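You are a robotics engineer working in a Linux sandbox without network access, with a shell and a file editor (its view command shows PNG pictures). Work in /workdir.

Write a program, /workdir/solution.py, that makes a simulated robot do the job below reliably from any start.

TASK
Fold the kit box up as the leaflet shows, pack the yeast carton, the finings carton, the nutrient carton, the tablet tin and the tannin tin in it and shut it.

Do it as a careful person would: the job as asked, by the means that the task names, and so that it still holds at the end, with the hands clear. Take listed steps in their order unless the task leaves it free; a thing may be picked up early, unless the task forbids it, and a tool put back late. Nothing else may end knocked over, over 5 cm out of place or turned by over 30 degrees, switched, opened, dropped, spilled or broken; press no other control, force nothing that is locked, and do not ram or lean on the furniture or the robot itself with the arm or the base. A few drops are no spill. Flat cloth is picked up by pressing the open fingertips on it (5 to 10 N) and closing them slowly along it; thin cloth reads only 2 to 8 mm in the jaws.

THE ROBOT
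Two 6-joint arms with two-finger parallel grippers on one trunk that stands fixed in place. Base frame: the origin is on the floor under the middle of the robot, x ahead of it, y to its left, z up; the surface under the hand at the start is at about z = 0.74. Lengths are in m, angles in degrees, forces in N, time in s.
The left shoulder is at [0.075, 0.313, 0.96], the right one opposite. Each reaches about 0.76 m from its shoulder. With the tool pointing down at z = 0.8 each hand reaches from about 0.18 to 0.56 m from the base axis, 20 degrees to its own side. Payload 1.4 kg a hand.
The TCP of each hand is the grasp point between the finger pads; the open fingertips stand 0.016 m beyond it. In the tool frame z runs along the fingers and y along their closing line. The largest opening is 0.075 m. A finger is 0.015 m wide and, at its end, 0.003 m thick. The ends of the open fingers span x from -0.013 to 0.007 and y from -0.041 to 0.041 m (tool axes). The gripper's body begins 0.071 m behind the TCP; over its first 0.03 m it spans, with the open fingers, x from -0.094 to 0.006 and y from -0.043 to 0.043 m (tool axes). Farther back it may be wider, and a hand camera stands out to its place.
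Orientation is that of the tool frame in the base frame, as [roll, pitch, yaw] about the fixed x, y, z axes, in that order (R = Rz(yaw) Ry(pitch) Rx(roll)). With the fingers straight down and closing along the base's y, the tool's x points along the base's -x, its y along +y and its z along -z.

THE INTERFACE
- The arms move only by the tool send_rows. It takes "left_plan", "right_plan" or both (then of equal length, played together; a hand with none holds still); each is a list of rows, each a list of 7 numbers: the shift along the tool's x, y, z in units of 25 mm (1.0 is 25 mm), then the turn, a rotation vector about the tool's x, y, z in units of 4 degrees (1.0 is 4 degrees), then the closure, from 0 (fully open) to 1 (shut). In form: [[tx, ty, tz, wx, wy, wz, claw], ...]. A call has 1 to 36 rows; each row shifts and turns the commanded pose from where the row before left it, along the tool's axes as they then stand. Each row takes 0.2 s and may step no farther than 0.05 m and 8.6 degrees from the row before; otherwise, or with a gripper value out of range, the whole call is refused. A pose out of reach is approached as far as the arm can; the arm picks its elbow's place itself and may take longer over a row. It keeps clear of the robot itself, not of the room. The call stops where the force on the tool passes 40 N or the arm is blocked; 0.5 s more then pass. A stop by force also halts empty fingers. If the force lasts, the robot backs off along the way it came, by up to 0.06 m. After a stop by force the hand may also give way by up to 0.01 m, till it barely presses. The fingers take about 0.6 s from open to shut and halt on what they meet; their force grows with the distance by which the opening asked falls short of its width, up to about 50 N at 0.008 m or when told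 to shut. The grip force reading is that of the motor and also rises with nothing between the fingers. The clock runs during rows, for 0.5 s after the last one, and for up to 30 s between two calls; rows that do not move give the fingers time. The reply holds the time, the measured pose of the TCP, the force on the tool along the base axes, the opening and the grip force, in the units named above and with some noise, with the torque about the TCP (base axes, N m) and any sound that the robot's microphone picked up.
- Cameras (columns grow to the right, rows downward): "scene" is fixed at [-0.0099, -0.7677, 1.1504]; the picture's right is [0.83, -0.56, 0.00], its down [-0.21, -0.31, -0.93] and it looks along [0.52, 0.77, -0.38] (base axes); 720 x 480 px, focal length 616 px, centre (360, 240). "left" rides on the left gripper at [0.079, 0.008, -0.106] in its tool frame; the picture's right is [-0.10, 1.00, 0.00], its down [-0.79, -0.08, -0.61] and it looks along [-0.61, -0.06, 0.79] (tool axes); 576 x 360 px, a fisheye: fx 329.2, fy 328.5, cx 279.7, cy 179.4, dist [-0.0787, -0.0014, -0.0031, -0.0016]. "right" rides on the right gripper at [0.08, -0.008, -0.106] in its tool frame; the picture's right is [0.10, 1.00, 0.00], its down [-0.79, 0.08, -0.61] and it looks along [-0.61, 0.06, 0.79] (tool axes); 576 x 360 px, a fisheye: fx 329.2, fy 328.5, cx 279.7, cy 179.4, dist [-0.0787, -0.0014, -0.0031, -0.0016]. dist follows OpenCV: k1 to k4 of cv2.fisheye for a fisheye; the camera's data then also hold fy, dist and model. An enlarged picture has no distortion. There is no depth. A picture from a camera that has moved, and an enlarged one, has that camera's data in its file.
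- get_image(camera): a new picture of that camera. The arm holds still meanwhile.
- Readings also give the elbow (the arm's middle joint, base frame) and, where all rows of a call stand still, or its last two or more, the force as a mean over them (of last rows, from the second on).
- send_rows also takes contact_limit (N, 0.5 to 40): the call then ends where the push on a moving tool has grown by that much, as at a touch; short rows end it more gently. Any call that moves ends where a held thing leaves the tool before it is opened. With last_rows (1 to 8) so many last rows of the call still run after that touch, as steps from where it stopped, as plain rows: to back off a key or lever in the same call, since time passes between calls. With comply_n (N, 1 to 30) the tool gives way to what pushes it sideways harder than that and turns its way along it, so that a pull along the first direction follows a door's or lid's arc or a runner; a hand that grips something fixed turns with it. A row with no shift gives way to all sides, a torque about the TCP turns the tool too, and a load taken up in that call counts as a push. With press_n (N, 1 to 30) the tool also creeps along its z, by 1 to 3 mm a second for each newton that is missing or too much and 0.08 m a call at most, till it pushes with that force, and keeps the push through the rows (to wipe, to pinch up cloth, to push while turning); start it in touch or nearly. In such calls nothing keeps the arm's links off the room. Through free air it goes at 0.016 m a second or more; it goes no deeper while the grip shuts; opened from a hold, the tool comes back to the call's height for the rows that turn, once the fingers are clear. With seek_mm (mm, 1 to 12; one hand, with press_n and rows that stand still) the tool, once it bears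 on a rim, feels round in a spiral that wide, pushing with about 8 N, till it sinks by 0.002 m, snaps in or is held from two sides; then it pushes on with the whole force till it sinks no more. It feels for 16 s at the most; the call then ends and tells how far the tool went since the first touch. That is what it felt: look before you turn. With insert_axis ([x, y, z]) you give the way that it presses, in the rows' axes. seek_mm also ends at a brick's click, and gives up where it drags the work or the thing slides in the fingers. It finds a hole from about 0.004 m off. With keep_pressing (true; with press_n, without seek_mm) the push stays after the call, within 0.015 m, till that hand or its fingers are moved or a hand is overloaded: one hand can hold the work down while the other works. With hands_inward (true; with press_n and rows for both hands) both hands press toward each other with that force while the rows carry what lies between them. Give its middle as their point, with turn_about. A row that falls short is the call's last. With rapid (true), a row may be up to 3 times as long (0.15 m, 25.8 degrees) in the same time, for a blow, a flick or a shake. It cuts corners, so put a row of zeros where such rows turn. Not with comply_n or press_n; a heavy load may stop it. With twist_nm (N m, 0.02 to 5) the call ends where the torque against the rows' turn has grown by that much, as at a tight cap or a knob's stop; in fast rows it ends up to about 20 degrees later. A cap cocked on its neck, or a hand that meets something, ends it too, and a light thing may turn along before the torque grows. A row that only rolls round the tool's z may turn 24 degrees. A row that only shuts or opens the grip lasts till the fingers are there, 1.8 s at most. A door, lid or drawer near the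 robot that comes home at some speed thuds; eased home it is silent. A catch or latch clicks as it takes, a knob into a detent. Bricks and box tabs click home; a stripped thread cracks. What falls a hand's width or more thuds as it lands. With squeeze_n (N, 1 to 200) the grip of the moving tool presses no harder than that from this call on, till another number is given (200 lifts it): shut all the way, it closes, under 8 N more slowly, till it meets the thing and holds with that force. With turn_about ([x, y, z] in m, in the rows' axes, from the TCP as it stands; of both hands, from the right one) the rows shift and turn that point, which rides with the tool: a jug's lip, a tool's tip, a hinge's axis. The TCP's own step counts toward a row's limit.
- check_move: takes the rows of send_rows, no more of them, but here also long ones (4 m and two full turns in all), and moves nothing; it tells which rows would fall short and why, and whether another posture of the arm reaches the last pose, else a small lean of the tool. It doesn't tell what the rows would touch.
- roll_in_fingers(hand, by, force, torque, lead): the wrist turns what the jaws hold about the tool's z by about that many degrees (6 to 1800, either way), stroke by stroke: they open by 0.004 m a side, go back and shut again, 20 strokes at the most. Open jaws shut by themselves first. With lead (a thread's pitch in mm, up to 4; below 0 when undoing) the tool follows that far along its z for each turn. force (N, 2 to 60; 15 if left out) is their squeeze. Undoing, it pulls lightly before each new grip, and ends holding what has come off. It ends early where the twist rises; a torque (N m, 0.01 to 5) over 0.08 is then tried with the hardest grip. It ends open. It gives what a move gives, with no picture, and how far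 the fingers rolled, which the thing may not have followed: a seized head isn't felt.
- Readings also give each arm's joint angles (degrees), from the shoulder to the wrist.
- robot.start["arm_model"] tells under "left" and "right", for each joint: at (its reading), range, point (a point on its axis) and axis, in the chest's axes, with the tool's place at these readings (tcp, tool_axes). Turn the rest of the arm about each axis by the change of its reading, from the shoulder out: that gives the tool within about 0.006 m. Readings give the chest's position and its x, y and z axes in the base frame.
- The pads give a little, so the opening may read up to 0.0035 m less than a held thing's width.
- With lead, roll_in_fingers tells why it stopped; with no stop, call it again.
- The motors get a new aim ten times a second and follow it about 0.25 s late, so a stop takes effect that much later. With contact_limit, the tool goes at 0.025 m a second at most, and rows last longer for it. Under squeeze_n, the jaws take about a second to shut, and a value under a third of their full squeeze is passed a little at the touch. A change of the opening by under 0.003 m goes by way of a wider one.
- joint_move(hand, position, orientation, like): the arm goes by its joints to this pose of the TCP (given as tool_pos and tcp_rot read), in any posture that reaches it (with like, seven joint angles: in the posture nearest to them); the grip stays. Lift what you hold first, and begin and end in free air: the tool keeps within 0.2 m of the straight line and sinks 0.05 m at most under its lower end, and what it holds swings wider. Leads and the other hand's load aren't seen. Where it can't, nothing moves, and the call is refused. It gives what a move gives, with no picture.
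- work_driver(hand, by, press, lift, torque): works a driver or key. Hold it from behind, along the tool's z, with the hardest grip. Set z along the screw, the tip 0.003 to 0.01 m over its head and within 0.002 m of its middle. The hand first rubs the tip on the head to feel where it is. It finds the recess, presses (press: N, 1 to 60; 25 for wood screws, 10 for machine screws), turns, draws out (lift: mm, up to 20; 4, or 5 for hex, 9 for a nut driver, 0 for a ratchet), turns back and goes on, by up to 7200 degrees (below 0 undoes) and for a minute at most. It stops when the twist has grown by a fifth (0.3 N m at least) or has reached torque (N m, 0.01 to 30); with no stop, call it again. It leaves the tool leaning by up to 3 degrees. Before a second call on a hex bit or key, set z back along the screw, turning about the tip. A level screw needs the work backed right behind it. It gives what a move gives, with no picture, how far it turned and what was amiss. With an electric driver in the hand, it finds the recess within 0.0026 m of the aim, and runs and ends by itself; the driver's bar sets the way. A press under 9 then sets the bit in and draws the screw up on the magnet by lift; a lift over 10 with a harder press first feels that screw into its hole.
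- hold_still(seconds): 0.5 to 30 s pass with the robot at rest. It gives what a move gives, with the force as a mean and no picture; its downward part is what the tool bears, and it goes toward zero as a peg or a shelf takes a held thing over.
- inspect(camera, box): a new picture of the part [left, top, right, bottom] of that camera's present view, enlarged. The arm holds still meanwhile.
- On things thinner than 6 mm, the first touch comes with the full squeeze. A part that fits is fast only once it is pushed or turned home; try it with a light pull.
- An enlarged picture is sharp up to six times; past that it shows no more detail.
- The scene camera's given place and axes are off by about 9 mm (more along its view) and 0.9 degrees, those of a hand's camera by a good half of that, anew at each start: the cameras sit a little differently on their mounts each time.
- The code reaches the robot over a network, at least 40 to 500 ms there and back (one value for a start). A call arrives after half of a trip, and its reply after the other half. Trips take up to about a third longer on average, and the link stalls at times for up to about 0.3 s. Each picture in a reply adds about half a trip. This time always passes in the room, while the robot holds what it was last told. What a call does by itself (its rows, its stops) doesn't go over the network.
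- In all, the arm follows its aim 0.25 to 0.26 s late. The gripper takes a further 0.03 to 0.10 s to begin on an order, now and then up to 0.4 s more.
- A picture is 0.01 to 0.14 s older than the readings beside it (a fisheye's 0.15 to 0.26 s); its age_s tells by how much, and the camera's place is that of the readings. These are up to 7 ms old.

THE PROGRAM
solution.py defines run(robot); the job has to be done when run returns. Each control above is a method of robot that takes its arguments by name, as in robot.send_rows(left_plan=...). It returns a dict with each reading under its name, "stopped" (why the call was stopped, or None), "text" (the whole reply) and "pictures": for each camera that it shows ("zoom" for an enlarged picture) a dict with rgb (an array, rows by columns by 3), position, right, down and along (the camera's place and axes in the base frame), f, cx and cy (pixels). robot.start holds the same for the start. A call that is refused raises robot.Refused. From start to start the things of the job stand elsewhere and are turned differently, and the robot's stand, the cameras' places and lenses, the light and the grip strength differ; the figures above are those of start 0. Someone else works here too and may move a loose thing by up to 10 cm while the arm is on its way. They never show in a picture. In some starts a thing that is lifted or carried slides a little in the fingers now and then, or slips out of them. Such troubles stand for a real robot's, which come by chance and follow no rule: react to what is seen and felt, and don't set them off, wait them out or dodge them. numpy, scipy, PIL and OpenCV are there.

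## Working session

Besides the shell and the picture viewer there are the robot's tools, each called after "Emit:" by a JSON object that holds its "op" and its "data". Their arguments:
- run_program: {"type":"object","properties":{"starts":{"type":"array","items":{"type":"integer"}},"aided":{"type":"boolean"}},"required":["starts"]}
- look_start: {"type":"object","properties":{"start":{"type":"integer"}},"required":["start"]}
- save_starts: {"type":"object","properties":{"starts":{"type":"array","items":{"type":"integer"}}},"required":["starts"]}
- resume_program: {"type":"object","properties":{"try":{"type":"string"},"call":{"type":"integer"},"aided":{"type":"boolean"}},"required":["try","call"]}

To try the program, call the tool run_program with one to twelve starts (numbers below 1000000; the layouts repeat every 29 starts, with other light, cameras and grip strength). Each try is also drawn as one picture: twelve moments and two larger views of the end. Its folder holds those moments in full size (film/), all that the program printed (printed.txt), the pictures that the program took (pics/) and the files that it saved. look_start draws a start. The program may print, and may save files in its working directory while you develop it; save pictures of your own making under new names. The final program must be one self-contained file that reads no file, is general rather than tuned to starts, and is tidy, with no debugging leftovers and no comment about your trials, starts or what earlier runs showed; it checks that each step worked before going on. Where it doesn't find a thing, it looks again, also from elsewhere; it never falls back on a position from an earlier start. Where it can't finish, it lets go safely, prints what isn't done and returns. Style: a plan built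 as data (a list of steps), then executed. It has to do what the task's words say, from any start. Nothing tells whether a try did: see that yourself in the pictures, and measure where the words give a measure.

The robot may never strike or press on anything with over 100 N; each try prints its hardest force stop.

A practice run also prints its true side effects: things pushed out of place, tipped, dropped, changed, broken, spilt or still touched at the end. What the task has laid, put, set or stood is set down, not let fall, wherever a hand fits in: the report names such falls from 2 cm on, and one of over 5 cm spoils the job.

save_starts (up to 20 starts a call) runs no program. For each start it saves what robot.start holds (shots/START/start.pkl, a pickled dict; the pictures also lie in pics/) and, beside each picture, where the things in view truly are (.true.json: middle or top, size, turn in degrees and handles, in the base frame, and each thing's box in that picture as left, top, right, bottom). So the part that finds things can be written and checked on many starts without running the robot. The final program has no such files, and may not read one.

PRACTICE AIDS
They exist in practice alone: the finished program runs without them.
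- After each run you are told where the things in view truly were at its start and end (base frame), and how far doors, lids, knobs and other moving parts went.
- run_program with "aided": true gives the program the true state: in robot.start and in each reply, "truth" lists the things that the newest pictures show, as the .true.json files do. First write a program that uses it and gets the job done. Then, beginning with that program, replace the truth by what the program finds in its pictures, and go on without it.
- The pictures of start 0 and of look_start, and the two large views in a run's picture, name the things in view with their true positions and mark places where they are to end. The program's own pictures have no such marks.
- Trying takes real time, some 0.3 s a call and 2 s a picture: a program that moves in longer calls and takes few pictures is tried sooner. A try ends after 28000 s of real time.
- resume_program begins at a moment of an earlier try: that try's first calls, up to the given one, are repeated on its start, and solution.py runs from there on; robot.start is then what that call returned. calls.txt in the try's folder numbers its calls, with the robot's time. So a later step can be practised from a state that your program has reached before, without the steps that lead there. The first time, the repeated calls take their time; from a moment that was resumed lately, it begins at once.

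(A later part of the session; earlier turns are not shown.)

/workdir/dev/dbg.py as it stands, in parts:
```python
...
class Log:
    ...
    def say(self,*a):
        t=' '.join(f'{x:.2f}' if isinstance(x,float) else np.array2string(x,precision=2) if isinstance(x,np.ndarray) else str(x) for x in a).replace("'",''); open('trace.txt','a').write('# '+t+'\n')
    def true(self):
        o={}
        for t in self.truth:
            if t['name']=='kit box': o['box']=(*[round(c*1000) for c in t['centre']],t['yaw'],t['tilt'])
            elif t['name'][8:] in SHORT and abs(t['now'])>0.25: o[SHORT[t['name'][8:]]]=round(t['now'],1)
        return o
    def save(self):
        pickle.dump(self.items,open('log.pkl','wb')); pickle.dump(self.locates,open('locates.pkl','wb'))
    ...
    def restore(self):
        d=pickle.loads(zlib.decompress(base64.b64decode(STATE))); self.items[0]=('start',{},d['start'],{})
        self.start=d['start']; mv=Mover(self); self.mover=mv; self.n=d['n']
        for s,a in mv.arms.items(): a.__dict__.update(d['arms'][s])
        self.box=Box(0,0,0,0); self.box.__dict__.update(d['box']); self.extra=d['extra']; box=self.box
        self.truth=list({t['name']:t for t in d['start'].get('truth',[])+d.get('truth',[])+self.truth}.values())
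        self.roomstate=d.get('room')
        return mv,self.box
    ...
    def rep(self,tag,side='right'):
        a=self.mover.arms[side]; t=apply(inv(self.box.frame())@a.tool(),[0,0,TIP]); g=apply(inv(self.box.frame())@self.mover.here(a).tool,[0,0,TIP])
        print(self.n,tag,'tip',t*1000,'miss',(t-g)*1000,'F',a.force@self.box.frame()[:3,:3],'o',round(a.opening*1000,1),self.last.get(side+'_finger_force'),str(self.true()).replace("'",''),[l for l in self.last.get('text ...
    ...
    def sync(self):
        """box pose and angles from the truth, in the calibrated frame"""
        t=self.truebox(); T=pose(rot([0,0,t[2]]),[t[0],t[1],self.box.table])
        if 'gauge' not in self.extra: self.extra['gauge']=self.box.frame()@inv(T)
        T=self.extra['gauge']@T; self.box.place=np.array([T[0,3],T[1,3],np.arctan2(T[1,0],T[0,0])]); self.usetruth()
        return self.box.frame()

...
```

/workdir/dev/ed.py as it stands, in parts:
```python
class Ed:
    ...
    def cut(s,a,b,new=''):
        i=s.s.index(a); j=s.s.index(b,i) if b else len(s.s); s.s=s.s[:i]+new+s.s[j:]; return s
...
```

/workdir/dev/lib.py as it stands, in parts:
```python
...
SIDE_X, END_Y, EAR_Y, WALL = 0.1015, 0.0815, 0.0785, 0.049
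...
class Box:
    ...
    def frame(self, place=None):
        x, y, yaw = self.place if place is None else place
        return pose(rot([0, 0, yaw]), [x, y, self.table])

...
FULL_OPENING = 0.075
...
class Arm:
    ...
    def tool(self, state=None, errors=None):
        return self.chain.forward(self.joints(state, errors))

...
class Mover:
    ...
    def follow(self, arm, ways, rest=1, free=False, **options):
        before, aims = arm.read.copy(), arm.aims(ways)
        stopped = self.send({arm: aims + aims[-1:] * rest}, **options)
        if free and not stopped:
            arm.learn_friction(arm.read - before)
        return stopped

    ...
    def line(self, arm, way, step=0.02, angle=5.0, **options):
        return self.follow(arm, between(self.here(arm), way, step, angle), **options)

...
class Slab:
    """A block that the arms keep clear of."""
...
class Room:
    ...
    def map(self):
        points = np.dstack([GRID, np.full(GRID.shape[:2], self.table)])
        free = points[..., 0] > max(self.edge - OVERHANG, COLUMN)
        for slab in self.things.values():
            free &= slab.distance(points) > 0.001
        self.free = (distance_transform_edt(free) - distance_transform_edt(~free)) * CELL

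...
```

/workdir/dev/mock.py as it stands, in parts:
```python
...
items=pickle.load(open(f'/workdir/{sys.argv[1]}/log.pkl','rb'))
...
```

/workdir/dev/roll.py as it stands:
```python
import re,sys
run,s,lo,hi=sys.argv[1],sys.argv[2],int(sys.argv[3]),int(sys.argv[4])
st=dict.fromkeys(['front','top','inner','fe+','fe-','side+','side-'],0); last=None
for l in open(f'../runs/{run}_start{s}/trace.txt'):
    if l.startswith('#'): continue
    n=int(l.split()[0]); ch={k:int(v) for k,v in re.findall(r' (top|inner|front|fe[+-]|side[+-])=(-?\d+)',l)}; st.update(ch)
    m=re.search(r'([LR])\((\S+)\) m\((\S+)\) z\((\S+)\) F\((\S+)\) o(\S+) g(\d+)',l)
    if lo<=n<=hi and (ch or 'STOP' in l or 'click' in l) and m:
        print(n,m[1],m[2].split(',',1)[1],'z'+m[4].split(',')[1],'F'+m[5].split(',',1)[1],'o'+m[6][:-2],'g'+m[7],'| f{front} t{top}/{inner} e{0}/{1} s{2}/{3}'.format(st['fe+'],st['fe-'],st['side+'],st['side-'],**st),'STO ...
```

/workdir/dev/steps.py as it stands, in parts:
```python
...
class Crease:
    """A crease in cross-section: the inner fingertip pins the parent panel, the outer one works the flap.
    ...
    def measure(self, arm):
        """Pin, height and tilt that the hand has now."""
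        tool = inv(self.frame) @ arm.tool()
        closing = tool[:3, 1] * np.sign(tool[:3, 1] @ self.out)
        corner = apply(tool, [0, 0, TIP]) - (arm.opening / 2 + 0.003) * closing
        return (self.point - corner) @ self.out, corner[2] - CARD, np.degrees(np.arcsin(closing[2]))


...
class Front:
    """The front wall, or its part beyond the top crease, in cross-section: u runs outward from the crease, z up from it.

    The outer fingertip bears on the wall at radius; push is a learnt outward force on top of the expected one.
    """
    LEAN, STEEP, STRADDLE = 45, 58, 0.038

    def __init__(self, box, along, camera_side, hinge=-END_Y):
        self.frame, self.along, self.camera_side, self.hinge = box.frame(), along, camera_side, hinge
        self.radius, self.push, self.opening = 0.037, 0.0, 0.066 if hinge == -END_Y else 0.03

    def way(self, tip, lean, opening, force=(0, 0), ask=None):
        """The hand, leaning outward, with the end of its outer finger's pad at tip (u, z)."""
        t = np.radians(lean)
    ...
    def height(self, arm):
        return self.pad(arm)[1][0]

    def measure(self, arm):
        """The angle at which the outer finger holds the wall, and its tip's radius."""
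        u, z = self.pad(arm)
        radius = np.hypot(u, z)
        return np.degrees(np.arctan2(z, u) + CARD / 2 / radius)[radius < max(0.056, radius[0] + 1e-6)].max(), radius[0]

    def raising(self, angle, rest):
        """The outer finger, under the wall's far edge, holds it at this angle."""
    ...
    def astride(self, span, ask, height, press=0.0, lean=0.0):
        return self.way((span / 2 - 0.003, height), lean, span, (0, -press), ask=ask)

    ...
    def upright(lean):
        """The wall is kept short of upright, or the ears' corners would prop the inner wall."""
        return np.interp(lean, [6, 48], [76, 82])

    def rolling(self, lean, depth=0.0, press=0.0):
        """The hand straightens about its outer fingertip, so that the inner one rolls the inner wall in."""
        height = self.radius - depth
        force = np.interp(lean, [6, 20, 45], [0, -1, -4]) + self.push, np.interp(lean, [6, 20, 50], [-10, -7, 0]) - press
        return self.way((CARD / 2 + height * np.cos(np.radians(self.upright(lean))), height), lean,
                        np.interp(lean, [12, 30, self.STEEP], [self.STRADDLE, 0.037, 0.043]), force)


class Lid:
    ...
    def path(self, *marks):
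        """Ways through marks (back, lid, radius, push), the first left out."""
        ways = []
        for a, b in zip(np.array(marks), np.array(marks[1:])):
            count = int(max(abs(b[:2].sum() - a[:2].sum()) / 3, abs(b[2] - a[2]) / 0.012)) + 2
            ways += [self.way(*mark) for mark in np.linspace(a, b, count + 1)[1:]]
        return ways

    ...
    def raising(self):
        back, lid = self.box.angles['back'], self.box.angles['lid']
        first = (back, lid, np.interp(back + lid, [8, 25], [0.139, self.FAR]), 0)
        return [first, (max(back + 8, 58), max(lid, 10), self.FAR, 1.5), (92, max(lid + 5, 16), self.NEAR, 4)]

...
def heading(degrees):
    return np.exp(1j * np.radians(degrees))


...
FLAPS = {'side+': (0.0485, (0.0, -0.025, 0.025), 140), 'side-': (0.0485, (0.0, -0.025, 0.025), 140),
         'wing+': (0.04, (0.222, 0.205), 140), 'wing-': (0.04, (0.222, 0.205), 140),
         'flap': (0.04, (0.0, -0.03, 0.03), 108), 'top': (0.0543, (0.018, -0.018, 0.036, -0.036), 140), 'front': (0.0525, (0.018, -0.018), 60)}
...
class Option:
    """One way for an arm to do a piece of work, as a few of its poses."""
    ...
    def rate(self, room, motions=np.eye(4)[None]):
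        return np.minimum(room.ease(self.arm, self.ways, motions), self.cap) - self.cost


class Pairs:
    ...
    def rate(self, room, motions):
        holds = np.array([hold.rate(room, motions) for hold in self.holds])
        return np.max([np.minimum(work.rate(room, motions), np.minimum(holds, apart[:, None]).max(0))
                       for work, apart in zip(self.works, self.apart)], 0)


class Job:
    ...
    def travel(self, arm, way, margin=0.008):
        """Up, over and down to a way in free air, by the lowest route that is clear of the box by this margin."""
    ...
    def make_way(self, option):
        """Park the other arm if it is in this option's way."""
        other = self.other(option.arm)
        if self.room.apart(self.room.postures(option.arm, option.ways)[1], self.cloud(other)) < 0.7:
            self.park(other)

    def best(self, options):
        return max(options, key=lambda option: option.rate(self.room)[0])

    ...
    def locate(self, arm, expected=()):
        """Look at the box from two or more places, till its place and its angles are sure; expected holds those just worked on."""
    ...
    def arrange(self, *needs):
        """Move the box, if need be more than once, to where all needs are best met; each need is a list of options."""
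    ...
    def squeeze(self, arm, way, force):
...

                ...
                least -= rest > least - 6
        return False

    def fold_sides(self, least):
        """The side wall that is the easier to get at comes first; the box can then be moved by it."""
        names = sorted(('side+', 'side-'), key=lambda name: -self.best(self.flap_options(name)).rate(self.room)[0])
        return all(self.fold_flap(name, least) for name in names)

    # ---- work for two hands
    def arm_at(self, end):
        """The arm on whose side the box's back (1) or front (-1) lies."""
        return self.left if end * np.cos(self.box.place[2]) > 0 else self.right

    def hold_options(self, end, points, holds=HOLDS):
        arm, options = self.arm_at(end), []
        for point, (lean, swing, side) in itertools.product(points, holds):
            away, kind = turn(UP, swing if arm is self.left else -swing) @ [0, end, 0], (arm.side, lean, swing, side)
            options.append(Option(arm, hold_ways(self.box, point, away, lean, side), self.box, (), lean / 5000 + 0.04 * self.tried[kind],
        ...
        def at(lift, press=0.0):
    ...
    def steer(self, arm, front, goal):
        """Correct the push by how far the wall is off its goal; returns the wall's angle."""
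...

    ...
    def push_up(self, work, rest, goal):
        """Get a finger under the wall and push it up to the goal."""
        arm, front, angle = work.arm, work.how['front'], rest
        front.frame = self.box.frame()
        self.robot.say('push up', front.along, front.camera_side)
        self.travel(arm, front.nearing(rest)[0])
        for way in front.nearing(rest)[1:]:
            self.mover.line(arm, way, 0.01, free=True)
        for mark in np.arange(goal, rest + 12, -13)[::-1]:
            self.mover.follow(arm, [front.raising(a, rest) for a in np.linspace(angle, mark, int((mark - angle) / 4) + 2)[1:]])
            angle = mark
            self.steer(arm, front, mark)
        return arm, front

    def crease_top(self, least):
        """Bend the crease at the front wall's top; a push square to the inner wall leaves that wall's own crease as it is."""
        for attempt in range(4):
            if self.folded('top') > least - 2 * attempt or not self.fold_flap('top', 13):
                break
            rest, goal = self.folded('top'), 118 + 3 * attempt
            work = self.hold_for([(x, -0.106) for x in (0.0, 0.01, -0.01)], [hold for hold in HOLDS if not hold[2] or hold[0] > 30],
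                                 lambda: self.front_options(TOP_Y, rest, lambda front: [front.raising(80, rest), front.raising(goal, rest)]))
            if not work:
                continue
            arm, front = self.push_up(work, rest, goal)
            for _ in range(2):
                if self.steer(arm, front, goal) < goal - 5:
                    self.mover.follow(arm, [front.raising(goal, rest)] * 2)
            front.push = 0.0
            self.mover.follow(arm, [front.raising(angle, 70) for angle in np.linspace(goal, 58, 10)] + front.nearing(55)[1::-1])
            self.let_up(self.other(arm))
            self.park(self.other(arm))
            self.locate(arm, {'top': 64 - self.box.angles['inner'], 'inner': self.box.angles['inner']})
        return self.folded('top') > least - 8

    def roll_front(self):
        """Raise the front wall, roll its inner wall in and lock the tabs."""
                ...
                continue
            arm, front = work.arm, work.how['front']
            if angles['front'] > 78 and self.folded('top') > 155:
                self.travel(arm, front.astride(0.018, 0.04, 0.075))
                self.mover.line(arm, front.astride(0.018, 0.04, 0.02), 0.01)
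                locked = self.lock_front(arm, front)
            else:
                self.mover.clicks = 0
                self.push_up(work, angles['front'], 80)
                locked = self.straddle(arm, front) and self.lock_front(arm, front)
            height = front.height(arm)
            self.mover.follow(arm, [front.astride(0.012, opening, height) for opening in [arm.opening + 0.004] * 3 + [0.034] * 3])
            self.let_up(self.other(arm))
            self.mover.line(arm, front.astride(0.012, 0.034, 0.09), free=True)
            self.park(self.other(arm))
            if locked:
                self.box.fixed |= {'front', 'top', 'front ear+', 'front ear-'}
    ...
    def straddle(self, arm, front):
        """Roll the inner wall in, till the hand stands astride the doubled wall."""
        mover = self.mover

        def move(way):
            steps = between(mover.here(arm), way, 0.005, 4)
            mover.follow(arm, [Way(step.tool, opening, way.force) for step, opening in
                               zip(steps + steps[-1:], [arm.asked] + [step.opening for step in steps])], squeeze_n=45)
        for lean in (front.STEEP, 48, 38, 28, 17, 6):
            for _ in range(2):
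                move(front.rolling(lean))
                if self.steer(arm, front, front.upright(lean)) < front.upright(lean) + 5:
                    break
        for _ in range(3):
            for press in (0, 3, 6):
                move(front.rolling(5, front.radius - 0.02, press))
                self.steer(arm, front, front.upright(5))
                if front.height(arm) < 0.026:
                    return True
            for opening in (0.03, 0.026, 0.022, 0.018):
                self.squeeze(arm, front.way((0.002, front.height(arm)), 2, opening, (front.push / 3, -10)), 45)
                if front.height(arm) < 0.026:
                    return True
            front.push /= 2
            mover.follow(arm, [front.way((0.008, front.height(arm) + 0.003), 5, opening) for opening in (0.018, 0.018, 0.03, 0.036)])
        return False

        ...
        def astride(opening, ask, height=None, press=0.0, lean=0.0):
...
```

```bash
cd /workdir/dev; cat ed.py; cat ck.sh; cat build.sh; python3 roll.py 075 3 300 470 | head -40; grep -n "FINGER = " -A4 room.py vision.py track.py | head -12
```

```text
class Ed:
    def __init__(s,f): s.f='/workdir/dev/'+f; s.s=open(s.f).read()
    def rep(s,a,b,n=1):
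        assert s.s.count(a)==n or (n==0 and a in s.s),(a,s.s.count(a)); s.s=s.s.replace(a,b); return s
    def cut(s,a,b,new=''):
        i=s.s.index(a); j=s.s.index(b,i) if b else len(s.s); s.s=s.s[:i]+new+s.s[j:]; return s
    def save(s): open(s.f,'w').write(s.s)
#!/bin/bash
# ck.sh runs/xxx name : embed that checkpoint as state.py
python3 -c "
import zlib,base64,pickle
b=open('/workdir/$1/ck_$2.pkl','rb').read(); print('resume at call',pickle.loads(b)['n'])
open('/workdir/dev/state.py','w').write('STATE=%r\n'%base64.b64encode(zlib.compress(b)))"
#!/bin/bash
# usage: build.sh [extra files]  -> ../solution.py and lib.py
cd /workdir/dev
cat kin.py model.py vision.py arms.py room.py $(ls scan.py track.py goods.py survey.py steps.py pack.py plan.py 2>/dev/null) > lib.py
[ $# -gt 0 ] && cat lib.py "$@" > ../solution.py && python3 -m py_compile ../solution.py
exit 0
307 R -152,21 z-43 F-2,11 o47 g0 | f0 t3/11 e78/72 s76/73  
328 L -111,10 z-46 F2,10 o0 g40 | f0 t3/11 e78/72 s76/73 STOP 
342 R -153,24 z46 F-4,-3 o30 g0 | f0 t11/20 e78/72 s76/73  
343 R -146,33 z46 F-5,-5 o30 g2 | f0 t17/27 e78/72 s76/73  
344 R -143,41 z47 F-1,-5 o30 g2 | f4 t20/30 e78/72 s76/73  
345 R -141,44 z52 F-3,-3 o30 g3 | f4 t25/30 e78/72 s76/73  
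346 R -130,50 z58 F-4,-2 o30 g3 | f2 t47/33 e78/72 s76/73  
347 R -112,49 z60 F-7,-1 o30 g1 | f0 t81/33 e78/72 s76/73  
348 R -106,47 z59 F-6,0 o30 g1 | f0 t91/30 e78/72 s76/73  
349 R -101,44 z59 F-5,2 o29 g0 | f0 t103/30 e78/76 s76/73  
350 R -186,110 z45 F-0,-1 o29 g0 | f0 t53/15 e78/72 s76/73  
376 R -99,69 z-22 F-2,-4 o1 g51 | f59 t41/10 e78/78 s76/73  
377 R -123,58 z-3 F1,0 o36 g0 | f27 t44/10 e78/72 s76/73  
386 R -84,44 z46 F-3,-2 o66 g1 | f39 t44/10 e78/72 s76/73  
387 R -79,55 z47 F-0,-4 o66 g2 | f55 t44/10 e78/76 s76/73  
388 R -78,59 z52 F-1,-3 o66 g3 | f59 t44/10 e78/78 s76/73  
389 R -74,64 z57 F-2,-2 o66 g2 | f72 t44/10 e84/83 s76/73  
390 R -96,52 z54 F-8,2 o53 g40 | f41 t63/32 e78/72 s76/73  
391 R -88,53 z45 F-13,5 o53 g40 | f49 t63/32 e78/75 s76/73  
392 R -81,54 z37 F-12,8 o53 g39 | f57 t63/32 e84/87 s76/73  
393 R -75,52 z28 F-9,11 o53 g39 | f65 t63/32 e96/99 s76/73  
394 R -68,50 z19 F-6,14 o53 g38 | f74 t63/35 e109/113 s78/73  
395 R -63,47 z9 F-3,16 o52 g35 | f80 t63/38 e119/124 s85/73  
396 R -64,46 z9 F-3,16 o52 g34 | f80 t63/40 e119/124 s85/73  
397 R -61,40 z7 F-2,29 o49 g35 | f84 t36/74 e89/127 s85/73  
398 R -63,38 z7 F-2,30 o46 g35 | f84 t18/93 e89/124 s85/73  
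399 R -63,38 z7 F-2,33 o45 g36 | f84 t10/102 e89/122 s85/73  
400 R -63,39 z5 F-4,9 o44 g39 | f86 t2/109 e89/122 s85/73  
401 R -63,39 z5 F0,5 o44 g38 | f86 t2/109 e89/120 s85/73  
402 R -64,39 z5 F2,5 o44 g37 | f86 t2/111 e89/119 s85/73  
404 R -67,39 z7 F-1,0 o44 g36 | f82 t-1/114 e89/88 s85/73  
405 R -68,10 z6 F-0,15 o46 g15 | f73 t13/84 e87/87 s85/73 STOP 
406 L 35,5 z-16 F0,7 o0 g31 | f73 t6/92 e87/87 s85/73  
410 R -74,7 z1 F-1,-0 o46 g44 | f70 t12/92 e87/87 s85/73  
414 R -74,8 z5 F1,0 o46 g43 | f66 t12/92 e85/86 s85/73  
415 R -76,6 z1 F-2,-0 o45 g43 | f68 t15/92 e85/86 s85/73  
416 R -79,5 z-4 F-1,-0 o45 g44 | f70 t18/92 e85/86 s85/73  
417 R -80,8 z0 F-1,-0 o40 g50 | f66 t18/70 e85/86 s82/73  
418 L 37,68 z-16 F-2,-1 o0 g31 | f60 t21/70 e84/84 s82/73  
419 R -82,92 z1 F1,-2 o40 g50 | f46 t21/70 e80/80 s82/82  
room.py:5:FINGER = np.array([(0.016, -0.007, 0.003), (0.0, -0.018, 0.008), (-0.015, -0.028, 0.012), (-0.03, -0.04, 0.016),
room.py-6-                   (-0.045, -0.06, 0.02), (-0.052, -0.094, 0.02), (-0.065, -0.094, 0.023)])
room.py-7-
room.py-8-
room.py-9-def make_hand(spacing):
```

```bash
cd /workdir/dev; cat room.py; python3 roll.py 075 21 351 506 | tail -42
```

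```text
# ---------------------------------------------------------------- room to move
# A finger from its end on: place along the tool's z, its back along x, its thickness
FINGER = np.array([(0.016, -0.007, 0.003), (0.0, -0.018, 0.008), (-0.015, -0.028, 0.012), (-0.03, -0.04, 0.016),
                   (-0.045, -0.06, 0.02), (-0.052, -0.094, 0.02), (-0.065, -0.094, 0.023)])


def make_hand(spacing):
    """Points on the hand (tool frame), and the way each goes as the jaws open."""
    def row(a, b):
        return np.linspace(a, b, 2 + int(np.abs(np.subtract(a, b)).max() / spacing))
    rows = np.unique(np.vstack([row(a, b) for a, b in zip(FINGER, FINGER[1:])]).round(6), axis=0)
    finger = np.array([(x, y, z) for z, back, thick in rows for x in row(back, 0.007) for y in (0.0, thick)])
    body = list(itertools.product(row(-0.094, 0.006), row(-0.043, 0.043), (-0.071, -0.101)))
    body += itertools.product(row(0.025, 0.098), (-0.02, 0.02), (-0.09, -0.125))
    body += [(-0.044 + 0.034 * np.cos(a), 0.034 * np.sin(a), z) for a in np.arange(6) * np.pi / 3 for z in (-0.13, -0.165)]
    return (np.vstack([finger, finger * [1, -1, 1], body]),
            np.outer([0.5] * len(finger) + [-0.5] * len(finger) + [0.0] * len(body), [0, 1, 0]))


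HAND, HAND_OPENS = make_hand(0.036)
SKIN, SKIN_OPENS = make_hand(0.012)
LINKS = np.array([[1 - s, s, 0, 0] for s in (0.5, 0.75)] + [[0, 1 - s, s, 0] for s in np.linspace(0, 1, 6)]
                 + [[0, 0, 0.5, 0.5], [0, 0, 0, 1]])
BOARD = np.array([[-0.3, -0.455, 0.825], [0.155, 0.455, 0.882]])      # the robot's own shoulder board
COLUMN, OVERHANG = 0.09, 0.1      # how near the robot's column, and how far past the table's edge, flat card may lie
CELL = 0.005
GRID = np.stack(np.meshgrid(np.arange(0.0, 0.9, CELL), np.arange(-0.8, 0.7, CELL), indexing='ij'), -1)
GIRTH = np.r_[np.zeros(len(HAND)), np.full(len(LINKS), 0.038)]


def hand_points(tool, opening):
    return apply(tool, HAND + HAND_OPENS * opening)


def skin_points(ways):
    return np.vstack([apply(way.tool, SKIN + SKIN_OPENS * way.opening) for way in ways])


def finger_edges(tool, opening):
    """Points close together along the fingers' outer edges."""
    rows = np.vstack([np.linspace(a, b, 8, endpoint=False) for a, b in zip(FINGER[:4], FINGER[1:])])
    return apply(tool, [(x, side * (opening / 2 + thick), z) for z, back, thick in rows for x in (back, 0.007) for side in (1, -1)])


def footprint(box):
    """Points round the parts of the box that lie low, in the base frame."""
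    points = []
    for name, frame in panel_frames(box.angles).items():
        outline = np.c_[PANELS[name][3], np.zeros(len(PANELS[name][3]))]
        for a, b in zip(outline, np.roll(outline, 1, 0)):
            points += list(apply(frame, np.linspace(a, b, 1 + int(np.linalg.norm(b - a) / 0.03), endpoint=False)))
    return apply(box.frame(), [point for point in points if point[2] < 0.06])


class Slab:
    """A block that the arms keep clear of."""

    def __init__(self, frame, low, high):
        self.frame, self.low, self.high = frame, np.array(low, float), np.array(high, float)

    def distance(self, points):
        local = apply(inv(self.frame), points)
        outside = np.maximum(self.low - local, local - self.high)
        return np.linalg.norm(np.maximum(outside, 0), axis=-1) + np.minimum(outside.max(-1), 0)


def panel_slabs(box, skip=(), low=False):
    """The panels that stand up from the table; with low, the flat ones too."""
    slabs = []
    for name, frame in panel_frames(box.angles).items():
        outline = np.array(PANELS[name][3])
        if name not in skip and (low or apply(frame, np.c_[outline, np.zeros(len(outline))])[:, 2].max() > 0.008):
            slabs.append(Slab(box.frame() @ frame, [*outline.min(0), -0.002], [*outline.max(0), CARD + 0.002]))
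    return slabs


class Room:
    """What is in the arms' way."""

    def __init__(self):
        self.board = Slab(np.eye(4), *BOARD)
        self.things, self.table, self.edge = {}, None, None
        self.free = np.zeros(GRID.shape[:2])      # distance from each point of the table to the nearest thing or edge

    def map(self):
        points = np.dstack([GRID, np.full(GRID.shape[:2], self.table)])
        free = points[..., 0] > max(self.edge - OVERHANG, COLUMN)
        for slab in self.things.values():
            free &= slab.distance(points) > 0.001
        self.free = (distance_transform_edt(free) - distance_transform_edt(~free)) * CELL

    def margin(self, points):
        cells = np.round((points[..., :2] - GRID[0, 0]) / CELL).astype(int)
        return self.free[np.clip(cells[..., 0], 0, len(GRID) - 1), np.clip(cells[..., 1], 0, GRID.shape[1] - 1)]

    @staticmethod
    def postures(arm, ways, motions=np.eye(4)[None]):
        """For each motion of each way: how far the joints keep from their ends (radians), and points on the arm."""
        tools = (motions[:, None] @ np.array([way.tool for way in ways])).reshape(-1, 4, 4)
        q, spare, joints = arm.chain.inverse(tools)
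        q = q - arm.errors[:6]
        free = np.minimum(np.minimum(q - arm.chain.low, arm.chain.high - q).min(1) - 0.03, 8 * (spare - 0.008))
        local = np.tile(HAND + HAND_OPENS * np.array([way.opening for way in ways])[:, None, None], (len(motions), 1, 1))
        return free, np.concatenate([local @ tools[:, :3, :3].transpose(0, 2, 1) + tools[:, None, :3, 3], LINKS @ joints], 1)

    @staticmethod
    def apart(points, others):
        """Ease of two arms beside each other."""
        tree = [cKDTree(others[:, part].reshape(-1, 3)) for part in (GIRTH == 0, GIRTH > 0)]
        least = min((tree[0].query(points)[0] - GIRTH).min(), (tree[1].query(points)[0] - GIRTH - GIRTH.max() - 0.015).min())
        return 10 * (least - 0.025)

    def ease(self, arm, ways, motions=np.eye(4)[None]):
        """Above 0 where the arm can follow the ways, so moved, with room to spare; 0.1 is about 6 degrees or 1 cm."""
        free, points = self.postures(arm, ways, motions)
        points = points[free > -0.3]
        hands = points[:, GIRTH == 0]
        foot = np.linalg.norm(hands[..., :2] - arm.chain.points[0, :2], axis=-1) - 0.085
        rooms = [np.where(hands[..., 2] > self.board.high[2], foot, 1.0), self.board.distance(hands) - 0.024]
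        rooms += [slab.distance(points) - GIRTH - 0.012 for slab in self.things.values()]
        if self.things:
            rooms.append(np.where(hands[..., 2] < self.table + 0.011, hands[..., 0] - self.edge + 0.005, 1.0))
        free[free > -0.3] = np.minimum(free[free > -0.3], 10 * np.hstack(rooms).min(1))
        return free.reshape(len(motions), -1).min(1)
433 L -73,49 z1 F-4,11 o34 g21 | f80 t93/15 e108/89 s73/91  
434 L -77,50 z1 F3,9 o26 g2 | f80 t94/10 e105/89 s73/91  
435 L -80,50 z1 F4,9 o22 g4 | f80 t94/10 e102/89 s73/91  
436 L -82,51 z1 F3,9 o18 g1 | f76 t96/8 e96/89 s73/91  
437 L -82,62 z4 F-4,1 o35 g0 | f76 t78/5 e93/89 s73/83  
438 L -82,51 z3 F-4,25 o37 g0 | f73 t92/17 e93/89 s73/90  
440 L -85,45 z3 F-5,28 o37 g0 | f73 t92/17 e93/91 s73/90  
441 L -77,51 z1 F-5,14 o29 g0 | f73 t92/15 e93/91 s73/90  
442 L -78,51 z1 F3,9 o26 g2 | f73 t94/13 e89/89 s73/90  
443 L -78,51 z2 F2,10 o22 g1 | f73 t94/11 e89/89 s73/90  
444 L -78,51 z2 F2,10 o18 g1 | f73 t95/10 e89/89 s73/90  
445 L -76,61 z5 F-5,2 o35 g0 | f73 t82/8 e91/89 s73/84  
446 L -75,52 z4 F-3,24 o38 g5 | f71 t94/13 e89/89 s73/90  
449 L -77,52 z1 F-5,12 o29 g0 | f71 t94/14 e89/89 s73/90  
451 L -75,51 z2 F3,9 o21 g0 | f71 t94/13 e89/89 s73/90  
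453 L -77,61 z5 F-4,2 o36 g0 | f71 t83/9 e91/89 s73/84  
454 L -77,68 z1 F-3,1 o34 g0 | f67 t81/9 e85/85 s73/82  
456 L -88,88 z-0 F-0,-1 o34 g0 | f46 t59/6 e74/78 s73/82  
457 R 314,174 z-0 F2,0 o0 g0 | f46 t59/6 e74/78 s76/82  
470 L -121,63 z44 F-1,1 o66 g0 | f46 t61/6 e74/78 s76/82  
471 L -98,52 z46 F-3,3 o66 g0 | f50 t81/8 e74/78 s76/82  
472 L -74,66 z53 F-3,-1 o66 g1 | f73 t58/6 e84/84 s71/82  
473 L -70,69 z58 F-4,1 o66 g1 | f82 t54/6 e94/90 s71/82  
474 L -77,56 z58 F-2,1 o43 g0 | f79 t54/6 e90/87 s71/82  
475 L -73,56 z49 F-3,-2 o41 g0 | f84 t56/6 e99/95 s71/82  
476 L -70,52 z39 F-1,1 o39 g0 | f87 t64/7 e108/101 s76/82  
478 L -70,50 z29 F-2,7 o38 g2 | f87 t74/9 e113/103 s81/82  
480 L -76,44 z16 F-1,10 o38 g2 | f80 t93/12 e107/92 s92/82  
481 L -77,47 z5 F-1,14 o37 g2 | f80 t92/16 e104/90 s92/82  
482 L -76,47 z4 F-4,22 o37 g0 | f80 t90/19 e102/90 s92/82  
485 L -74,47 z1 F-4,13 o33 g16 | f82 t88/22 e102/90 s92/82  
486 L -76,47 z1 F2,9 o28 g18 | f82 t83/30 e102/90 s92/82  
487 L -77,47 z1 F2,9 o25 g20 | f82 t79/36 e100/90 s92/82  
488 L -78,47 z2 F3,9 o22 g24 | f83 t75/43 e100/90 s92/82  
489 L -76,56 z4 F-5,2 o36 g0 | f78 t73/23 e90/90 s85/82  
490 L -77,7 z4 F3,7 o39 g2 | f89 t96/63 e90/90 s90/82  
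491 L -64,9 z2 F-2,0 o38 g2 | f89 t93/48 e90/90 s90/82  
492 L -71,7 z0 F0,-3 o25 g10 | f89 t96/63 e90/90 s90/82  
493 L -78,10 z-1 F0,4 o8 g52 | f90 t70/110 e90/90 s88/82  
496 L -78,10 z-1 F2,-0 o8 g30 | f90 t77/103 e90/90 s88/82  
498 L -78,11 z-1 F1,-1 o9 g7 | f90 t81/100 e90/90 s88/82  CLICK
501 L -80,90 z-0 F0,-1 o34 g0 | f90 t81/100 e90/90 s88/89  
```

```bash
cd /workdir/dev; cp steps.py steps_v14.py; cat > /tmp/p.py <<'EOF'
import sys; sys.path.insert(0,'/workdir/dev')
from ed import Ed
e=Ed('steps.py')
e.rep("LEAN, STEEP, STRADDLE = 45, 58, 0.038","LEAN, STEEP, STRADDLE, UPRIGHT = 45, 58, 0.038, 88")
e.cut("    @staticmethod\n    def upright(lean):","    def rolling(self",'''    def clasping(self, lean, height, ask, press=0.0, couple=0.0):
        """The hand leans inward: the inner fingertip bears on the inner wall's foot, the outer pad on the front wall's top."""
        span = 0.0095 * np.cos(np.radians(lean)) + (WALL - height) * np.sin(np.radians(lean))
        tip = complex(-0.008, height) + span * heading(lean)
        way = self.way((tip.real, tip.imag), -lean, span, (0, -press), ask)
        way.at[1] = np.sign(way.tool[:3, 1] @ self.frame[:3, 1]) * couple / max(press, 0.1)
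        return way

''')
e.rep("np.cos(np.radians(self.upright(lean)))","np.cos(np.radians(self.UPRIGHT))")
e.rep("""                if self.steer(arm, front, front.upright(lean)) < front.upright(lean) + 5:
                    break""","""                if abs(self.steer(arm, front, front.UPRIGHT) - front.UPRIGHT) < 6:
                    break""")
e.rep("self.steer(arm, front, front.upright(5))","self.steer(arm, front, front.UPRIGHT)")
e.rep("self.push_up(work, angles['front'], 80)","self.push_up(work, angles['front'], front.UPRIGHT)")
e.rep("""            self.steer(arm, front, mark)
        return arm, front
""","""            self.steer(arm, front, mark)
        for _ in range(2):
            if self.steer(arm, front, goal) < goal - 5:
                self.mover.follow(arm, [front.raising(goal, rest)] * 2)
        return arm, front
""")
e.rep("""            for _ in range(2):
                if self.steer(arm, front, goal) < goal - 5:
                    self.mover.follow(arm, [front.raising(goal, rest)] * 2)
            front.push = 0.0
""","""            front.push = 0.0
""")
e.rep("""    # ---- work for two hands
""",'''    def squaring_options(self, name):
        options = []
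        for arm, along, side, tilt in itertools.product(self.arms, (0.0, -0.025, 0.025), (1, -1), (6, 20)):
            c = Crease(self.box, name, along, side)
            c.pin = 0.032
            options.append(Option(arm, [c.way(tilt, FULL_OPENING, lift=0.06), c.way(tilt, FULL_OPENING), c.way(tilt, 0.035)],
                                  self.box, (name,), abs(along) + tilt / 1000, crease=c, tilt=tilt))
        return options

    def square_side(self, name, least):
        """Turning its ears in has left the side wall leaning: pin the floor and pinch the wall upright again."""
        mover, length = self.mover, FLAPS[name][0]
        for attempt in range(3):
            if self.box.angles[name] > least - 4 * attempt:
                break
            self.arrange(self.squaring_options(name))
            option = self.best(self.squaring_options(name))
            arm, crease, tilt = option.arm, option.how['crease'], option.how['tilt']
            self.robot.say('square', name, arm.side, tilt, option.rate(self.room))
            self.make_way(option)
            self.travel(arm, option.ways[0])
            mover.line(arm, crease.way(tilt, FULL_OPENING, lift=0.006), 0.012, free=True)
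            mover.follow(arm, [crease.way(tilt, FULL_OPENING, lift=0.002)] + [crease.way(tilt, FULL_OPENING, force) for force in (3, 8, 14)])
            crease.pin = crease.measure(arm)[0]
            span = crease.pin * np.cos(np.radians(tilt)) + length * np.cos(np.radians(94 - tilt)) - 0.0015
            spans = np.linspace(FULL_OPENING, span, 7)
            mover.follow(arm, [crease.way(tilt, s, 16) for s in spans] + [crease.way(tilt, span, 16, ask=max(0.0, span - 0.008))], rest=4, squeeze_n=12)
            mover.follow(arm, [crease.way(tilt, s, 6) for s in spans[::-1]]
                         + [crease.way(tilt, FULL_OPENING, lift=lift) for lift in (0.002, 0.01, 0.03, 0.06)])
            self.locate(arm, {name: 82})
        return self.box.angles[name] > least - 14

    # ---- work for two hands
''')
e.save()
EOF
python3 /tmp/p.py
cat > exp40.py <<'EOF'
class T(Aided):
    def lock_front(self, arm, front):
        mover=self.mover; say=self.robot.say
        mover.follow(arm, [front.astride(0.02, arm.asked, front.height(arm))], rest=2)
        mover.line(arm, front.astride(0.018, 0.026, 0.012), 0.005, rest=2)
        for grip,press,top,drag in ((8,6,24,0),(15,10,24,0),(8,22,8,1),(25,14,24,0),(14,22,8,1),(40,18,24,0)):
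            say('variant',grip,press,top,drag)
            h=0.024 if drag else 0.012
            mover.follow(arm,[front.clasping(6,h,arm.opening+0.004)]*2,rest=2)
            self.squeeze(arm, front.clasping(6,h,0.0,0.5,grip*0.02), grip)
            if drag:
                for hh in (0.02,0.012,0.004): mover.follow(arm,[front.clasping(8,hh,0.0,press,grip*0.025)]*2,rest=1)
            else:
                for lean in (10,15,20,top): mover.follow(arm,[front.clasping(lean,h,0.0,press,grip*0.035)]*2,rest=1)
            mover.follow(arm,[front.clasping(top,h,arm.opening+0.004)]*2,rest=2)
            if mover.clicks>=2: break
        return True
def run(robot):
    import traceback
    robot=Log(robot)
    try:
        mv,box=robot.restore(); job=robot.job=T(robot,mv,box)
        d=robot.roomstate; job.room.table,job.room.edge=d['table'],d['edge']; job.room.things={k:Slab(*v) for k,v in d['things'].items()}; job.room.map()
        if robot.truth: robot.sync()
        for n in ('side+','side-'): job.square_side(n,80)
        print(job.roll_front(),robot.true())
    except Exception: print(traceback.format_exc()[-900:])
    finally: robot.save()
EOF
./ck.sh runs/075_start20 337; ./build.sh dbg.py state.py exp40.py; cat mock.py | head -40; time STOPS=1 python3 mock.py runs/075_start20 337 | tail
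```

```text
resume at call 337
"""dry run of ../solution.py against a kinematic mock: mock.py runs/xxx call"""
import sys,pickle,os,runpy,copy,numpy as np
from scipy.spatial.transform import Rotation as R
items=pickle.load(open(f'/workdir/{sys.argv[1]}/log.pkl','rb'))
idx=int(sys.argv[2]) if len(sys.argv)>2 else len(items)-1
st={}
first=int(open(f'/workdir/{sys.argv[1]}/trace.txt').read().replace('#','\n#').split('\n')[0].split()[0] if 0 else [l for l in open(f'/workdir/{sys.argv[1]}/trace.txt') if l[0]!='#'][0].split()[0]) if os.path.exists(f'/workdir/{sys.argv[1]}/trace.txt') else 1
idx-=first-1
for it in items[:idx+1]: st.update({k:v for k,v in it[2].items() if k!='pictures'})
pics=copy.deepcopy(items[0][2]['pictures'])
for c,p in pics.items(): p['rgb']=np.full((480,720,3) if c=='scene' else (360,576,3),100,np.uint8)
class Mock:
    class Refused(Exception): pass
    start={**st,'pictures':pics}; n=0
    def send_rows(s,left_plan=None,right_plan=None,**kw):
        for side,plan in (('left',left_plan),('right',right_plan)):
            if not plan: continue
            assert len(plan)<=36
            p=np.array(st[side+'_tool_pos'],float); r=R.from_euler('xyz',st[side+'_tcp_rot'],degrees=True)
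            for row in plan:
                assert np.linalg.norm(row[:3])<=2 and np.linalg.norm(row[3:6])*4<=8.6,row
                p=p+r.apply(np.array(row[:3])*.025); r=r*R.from_rotvec(np.array(row[3:6])*4,degrees=True)
            st[side+'_tool_pos']=list(p); st[side+'_tcp_rot']=list(r.as_euler('xyz',degrees=True)); st[side+'_opening']=.075*(1-plan[-1][6])
        s.n+=1; side='left' if left_plan else 'right'
        stop={0:f'stopped in row 1 ({side} hand): the held thing left the tool; the commanded pose is now the measured one',20:f'stopped in row 1 ({side} hand): the arm was blocked; the commanded pose is now the measured one'}.get(s.n%41) if os.environ.get('STOPS') else None
        return {**st,'stopped':stop,'text':'','pictures':{}}
    def get_image(s,camera): return {**st,'stopped':None,'text':'','pictures':{camera:pics[camera]}}
    def inspect(s,camera,box): return {**st,'stopped':None,'text':'','pictures':{'zoom':pics[camera]}}
    def hold_still(s,**k): return {**st,'stopped':None,'text':'','pictures':{}}
    joint_move=hold_still
os.makedirs('/tmp/mock',exist_ok=True); os.chdir('/tmp/mock'); os.system('rm -f trace.txt')
m=Mock(); runpy.run_path('/workdir/solution.py')['run'](m); print('mock calls',m.n)
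  STOP 359 row 1 (left hand): the arm was blocked
  STOP 400 row 1 (left hand): the arm was blocked
True {'box': (339, -61, 742, -171.0, 0), 'side+': 66.8, 'back ear+': 61.0, 'front ear+': 67.8, 'front': 20.9, 'top': 5.2, 'inner': 53.9, 'back ear-': 75.4, 'side-': 75.2, 'front ear-': 75.6}
mock calls 91
real	0m5.830s
user	0m4.996s
sys	0m0.375s
```

Emit:
{"op": "resume_program", "data": {"try": "075_start20", "call": 337, "aided": true}}

```text
start 20: the program ran to its end; ended at 1088 s after 148 calls; force stops 2, the hardest at 40 N; side effects: none; picture: runs/076_start20/film.png
truly, at the start (base frame, m): kit box middle [0.399, -0.064, 0.741], turned 160.0 degrees; yeast carton middle [0.507, 0.345, 0.754], turned -15.0 degrees; kit box inside top [0.398, -0.066, 0.743], turned 160.0 degrees; finings carton middle [0.53, 0.264, 0.755], turned -15.0 degrees; nutrient carton middle [0.471, 0.205, 0.755], turned -15.0 degrees; tablet tin middle [0.598, 0.321, 0.755], turned -15.0 degrees; tannin tin middle [0.562, 0.181, 0.755], turned -15.0 degrees; kit box right side middle [0.28, -0.021, 0.741], turned to 0.0 degrees (shut 90.0, open 0.0); kit box right back ear middle [0.245, -0.121, 0.741], turned to 0.0 degrees (shut 90.0, open 0.0); kit box right front ear middle [0.317, 0.08, 0.741], turned to -0.0 degrees (shut 90.0, open 0.0); kit box back wall middle [0.363, -0.164, 0.741], turned to -0.0 degrees (shut 90.0, open 0.0); kit box front wall middle [0.435, 0.036, 0.741], turned to -0.0 degrees (shut 90.0, open 0.0); kit box right lid wing middle [0.219, -0.223, 0.741], turned to 0.0 degrees (shut 90.0, open 0.0); kit box wall top middle [0.444, 0.062, 0.741], turned to -0.0 degrees (shut 90.0, open 0.0); kit box inner wall middle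 [0.453, 0.088, 0.741], turned to -0.0 degrees (shut 90.0, open 0.0); kit box lid middle [0.329, -0.259, 0.741], turned to -0.0 degrees (shut 90.0, open 0.0)
truly, at the end (base frame, m): kit box middle [0.297, -0.053, 0.741], turned -165.0 degrees; yeast carton middle [0.507, 0.345, 0.754], turned -15.0 degrees; kit box inside top [0.298, -0.055, 0.743], turned -165.0 degrees; finings carton middle [0.53, 0.264, 0.755], turned -15.0 degrees; nutrient carton middle [0.471, 0.205, 0.755], turned -15.0 degrees; tablet tin middle [0.598, 0.321, 0.755], turned -15.0 degrees; tannin tin middle [0.562, 0.181, 0.755], turned -15.0 degrees; kit box inner wall middle [0.275, 0.03, 0.798], turned to 70.6 degrees (shut 90.0, open 0.0); kit box right front ear middle [0.199, 0.007, 0.772], turned to 79.3 degrees (shut 90.0, open 0.0); kit box wall top middle [0.269, 0.052, 0.786], turned to 32.4 degrees (shut 90.0, open 0.0); kit box front wall middle [0.272, 0.039, 0.762], turned to 55.8 degrees (shut 90.0, open 0.0); kit box right side middle [0.194, -0.081, 0.766], turned to 77.4 degrees (shut 90.0, open 0.0); kit box left front ear middle [0.35, 0.046, 0.77], turned to 81.4 degrees (shut 90.0, open 0.0); kit box right back ear middle [0.24, -0.164, 0.771], turned to 60.6 degrees (shut 90.0, open 0.0); kit box left side middle [0.399, -0.026, 0.766], turned to 80.7 degrees (shut 90.0, open 0.0); kit box back wall middle [0.325, -0.156, 0.742], turned to 0.0 degrees (shut 90.0, open 0.0)
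truly, parts that move: kit box right side turns from 90 (shut) to 0 (open) degrees: 0 at the start, 0 to 134.2 on the way, 77.4 at the end; kit box right back ear turns from 90 (shut) to 0 (open) degrees: 0 at the start, -0.6 to 118.8 on the way, 60.6 at the end; kit box right front ear turns from 90 (shut) to 0 (open) degrees: -0 at the start, -0.7 to 131.4 on the way, 79.3 at the end; kit box back wall turns from 90 (shut) to 0 (open) degrees: -0 at the start, -2.9 to 4 on the way, 0 at the end; kit box front wall turns from 90 (shut) to 0 (open) degrees: -0 at the start, -0.3 to 96.7 on the way, 55.8 at the end; kit box right lid wing turns from 90 (shut) to 0 (open) degrees: 0 at the start, 0 to 0 on the way, 0 at the end; kit box wall top turns from 90 (shut) to 0 (open) degrees: -0 at the start, -0.2 to 60.5 on the way, 32.4 at the end; kit box inner wall turns from 90 (shut) to 0 (open) degrees: -0 at the start, -0.1 to 126.4 on the way, 70.6 at the end
  STOP 440 row 4 (left hand): the force on the tool passed its limit at 40 N 
  STOP 462 row 2 (left hand): the force on the tool passed its limit at 40 N 
True {'box': (297, -53, 741, -165.0, 0), 'side+': 77.4, 'back ear+': 60.6, 'front ear+': 79.3, 'front': 55.8, 'top': 32.4, 'inner': 70.6, 'back ear-': 75.0, 'side-': 80.7, 'front ear-': 81.4}
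```

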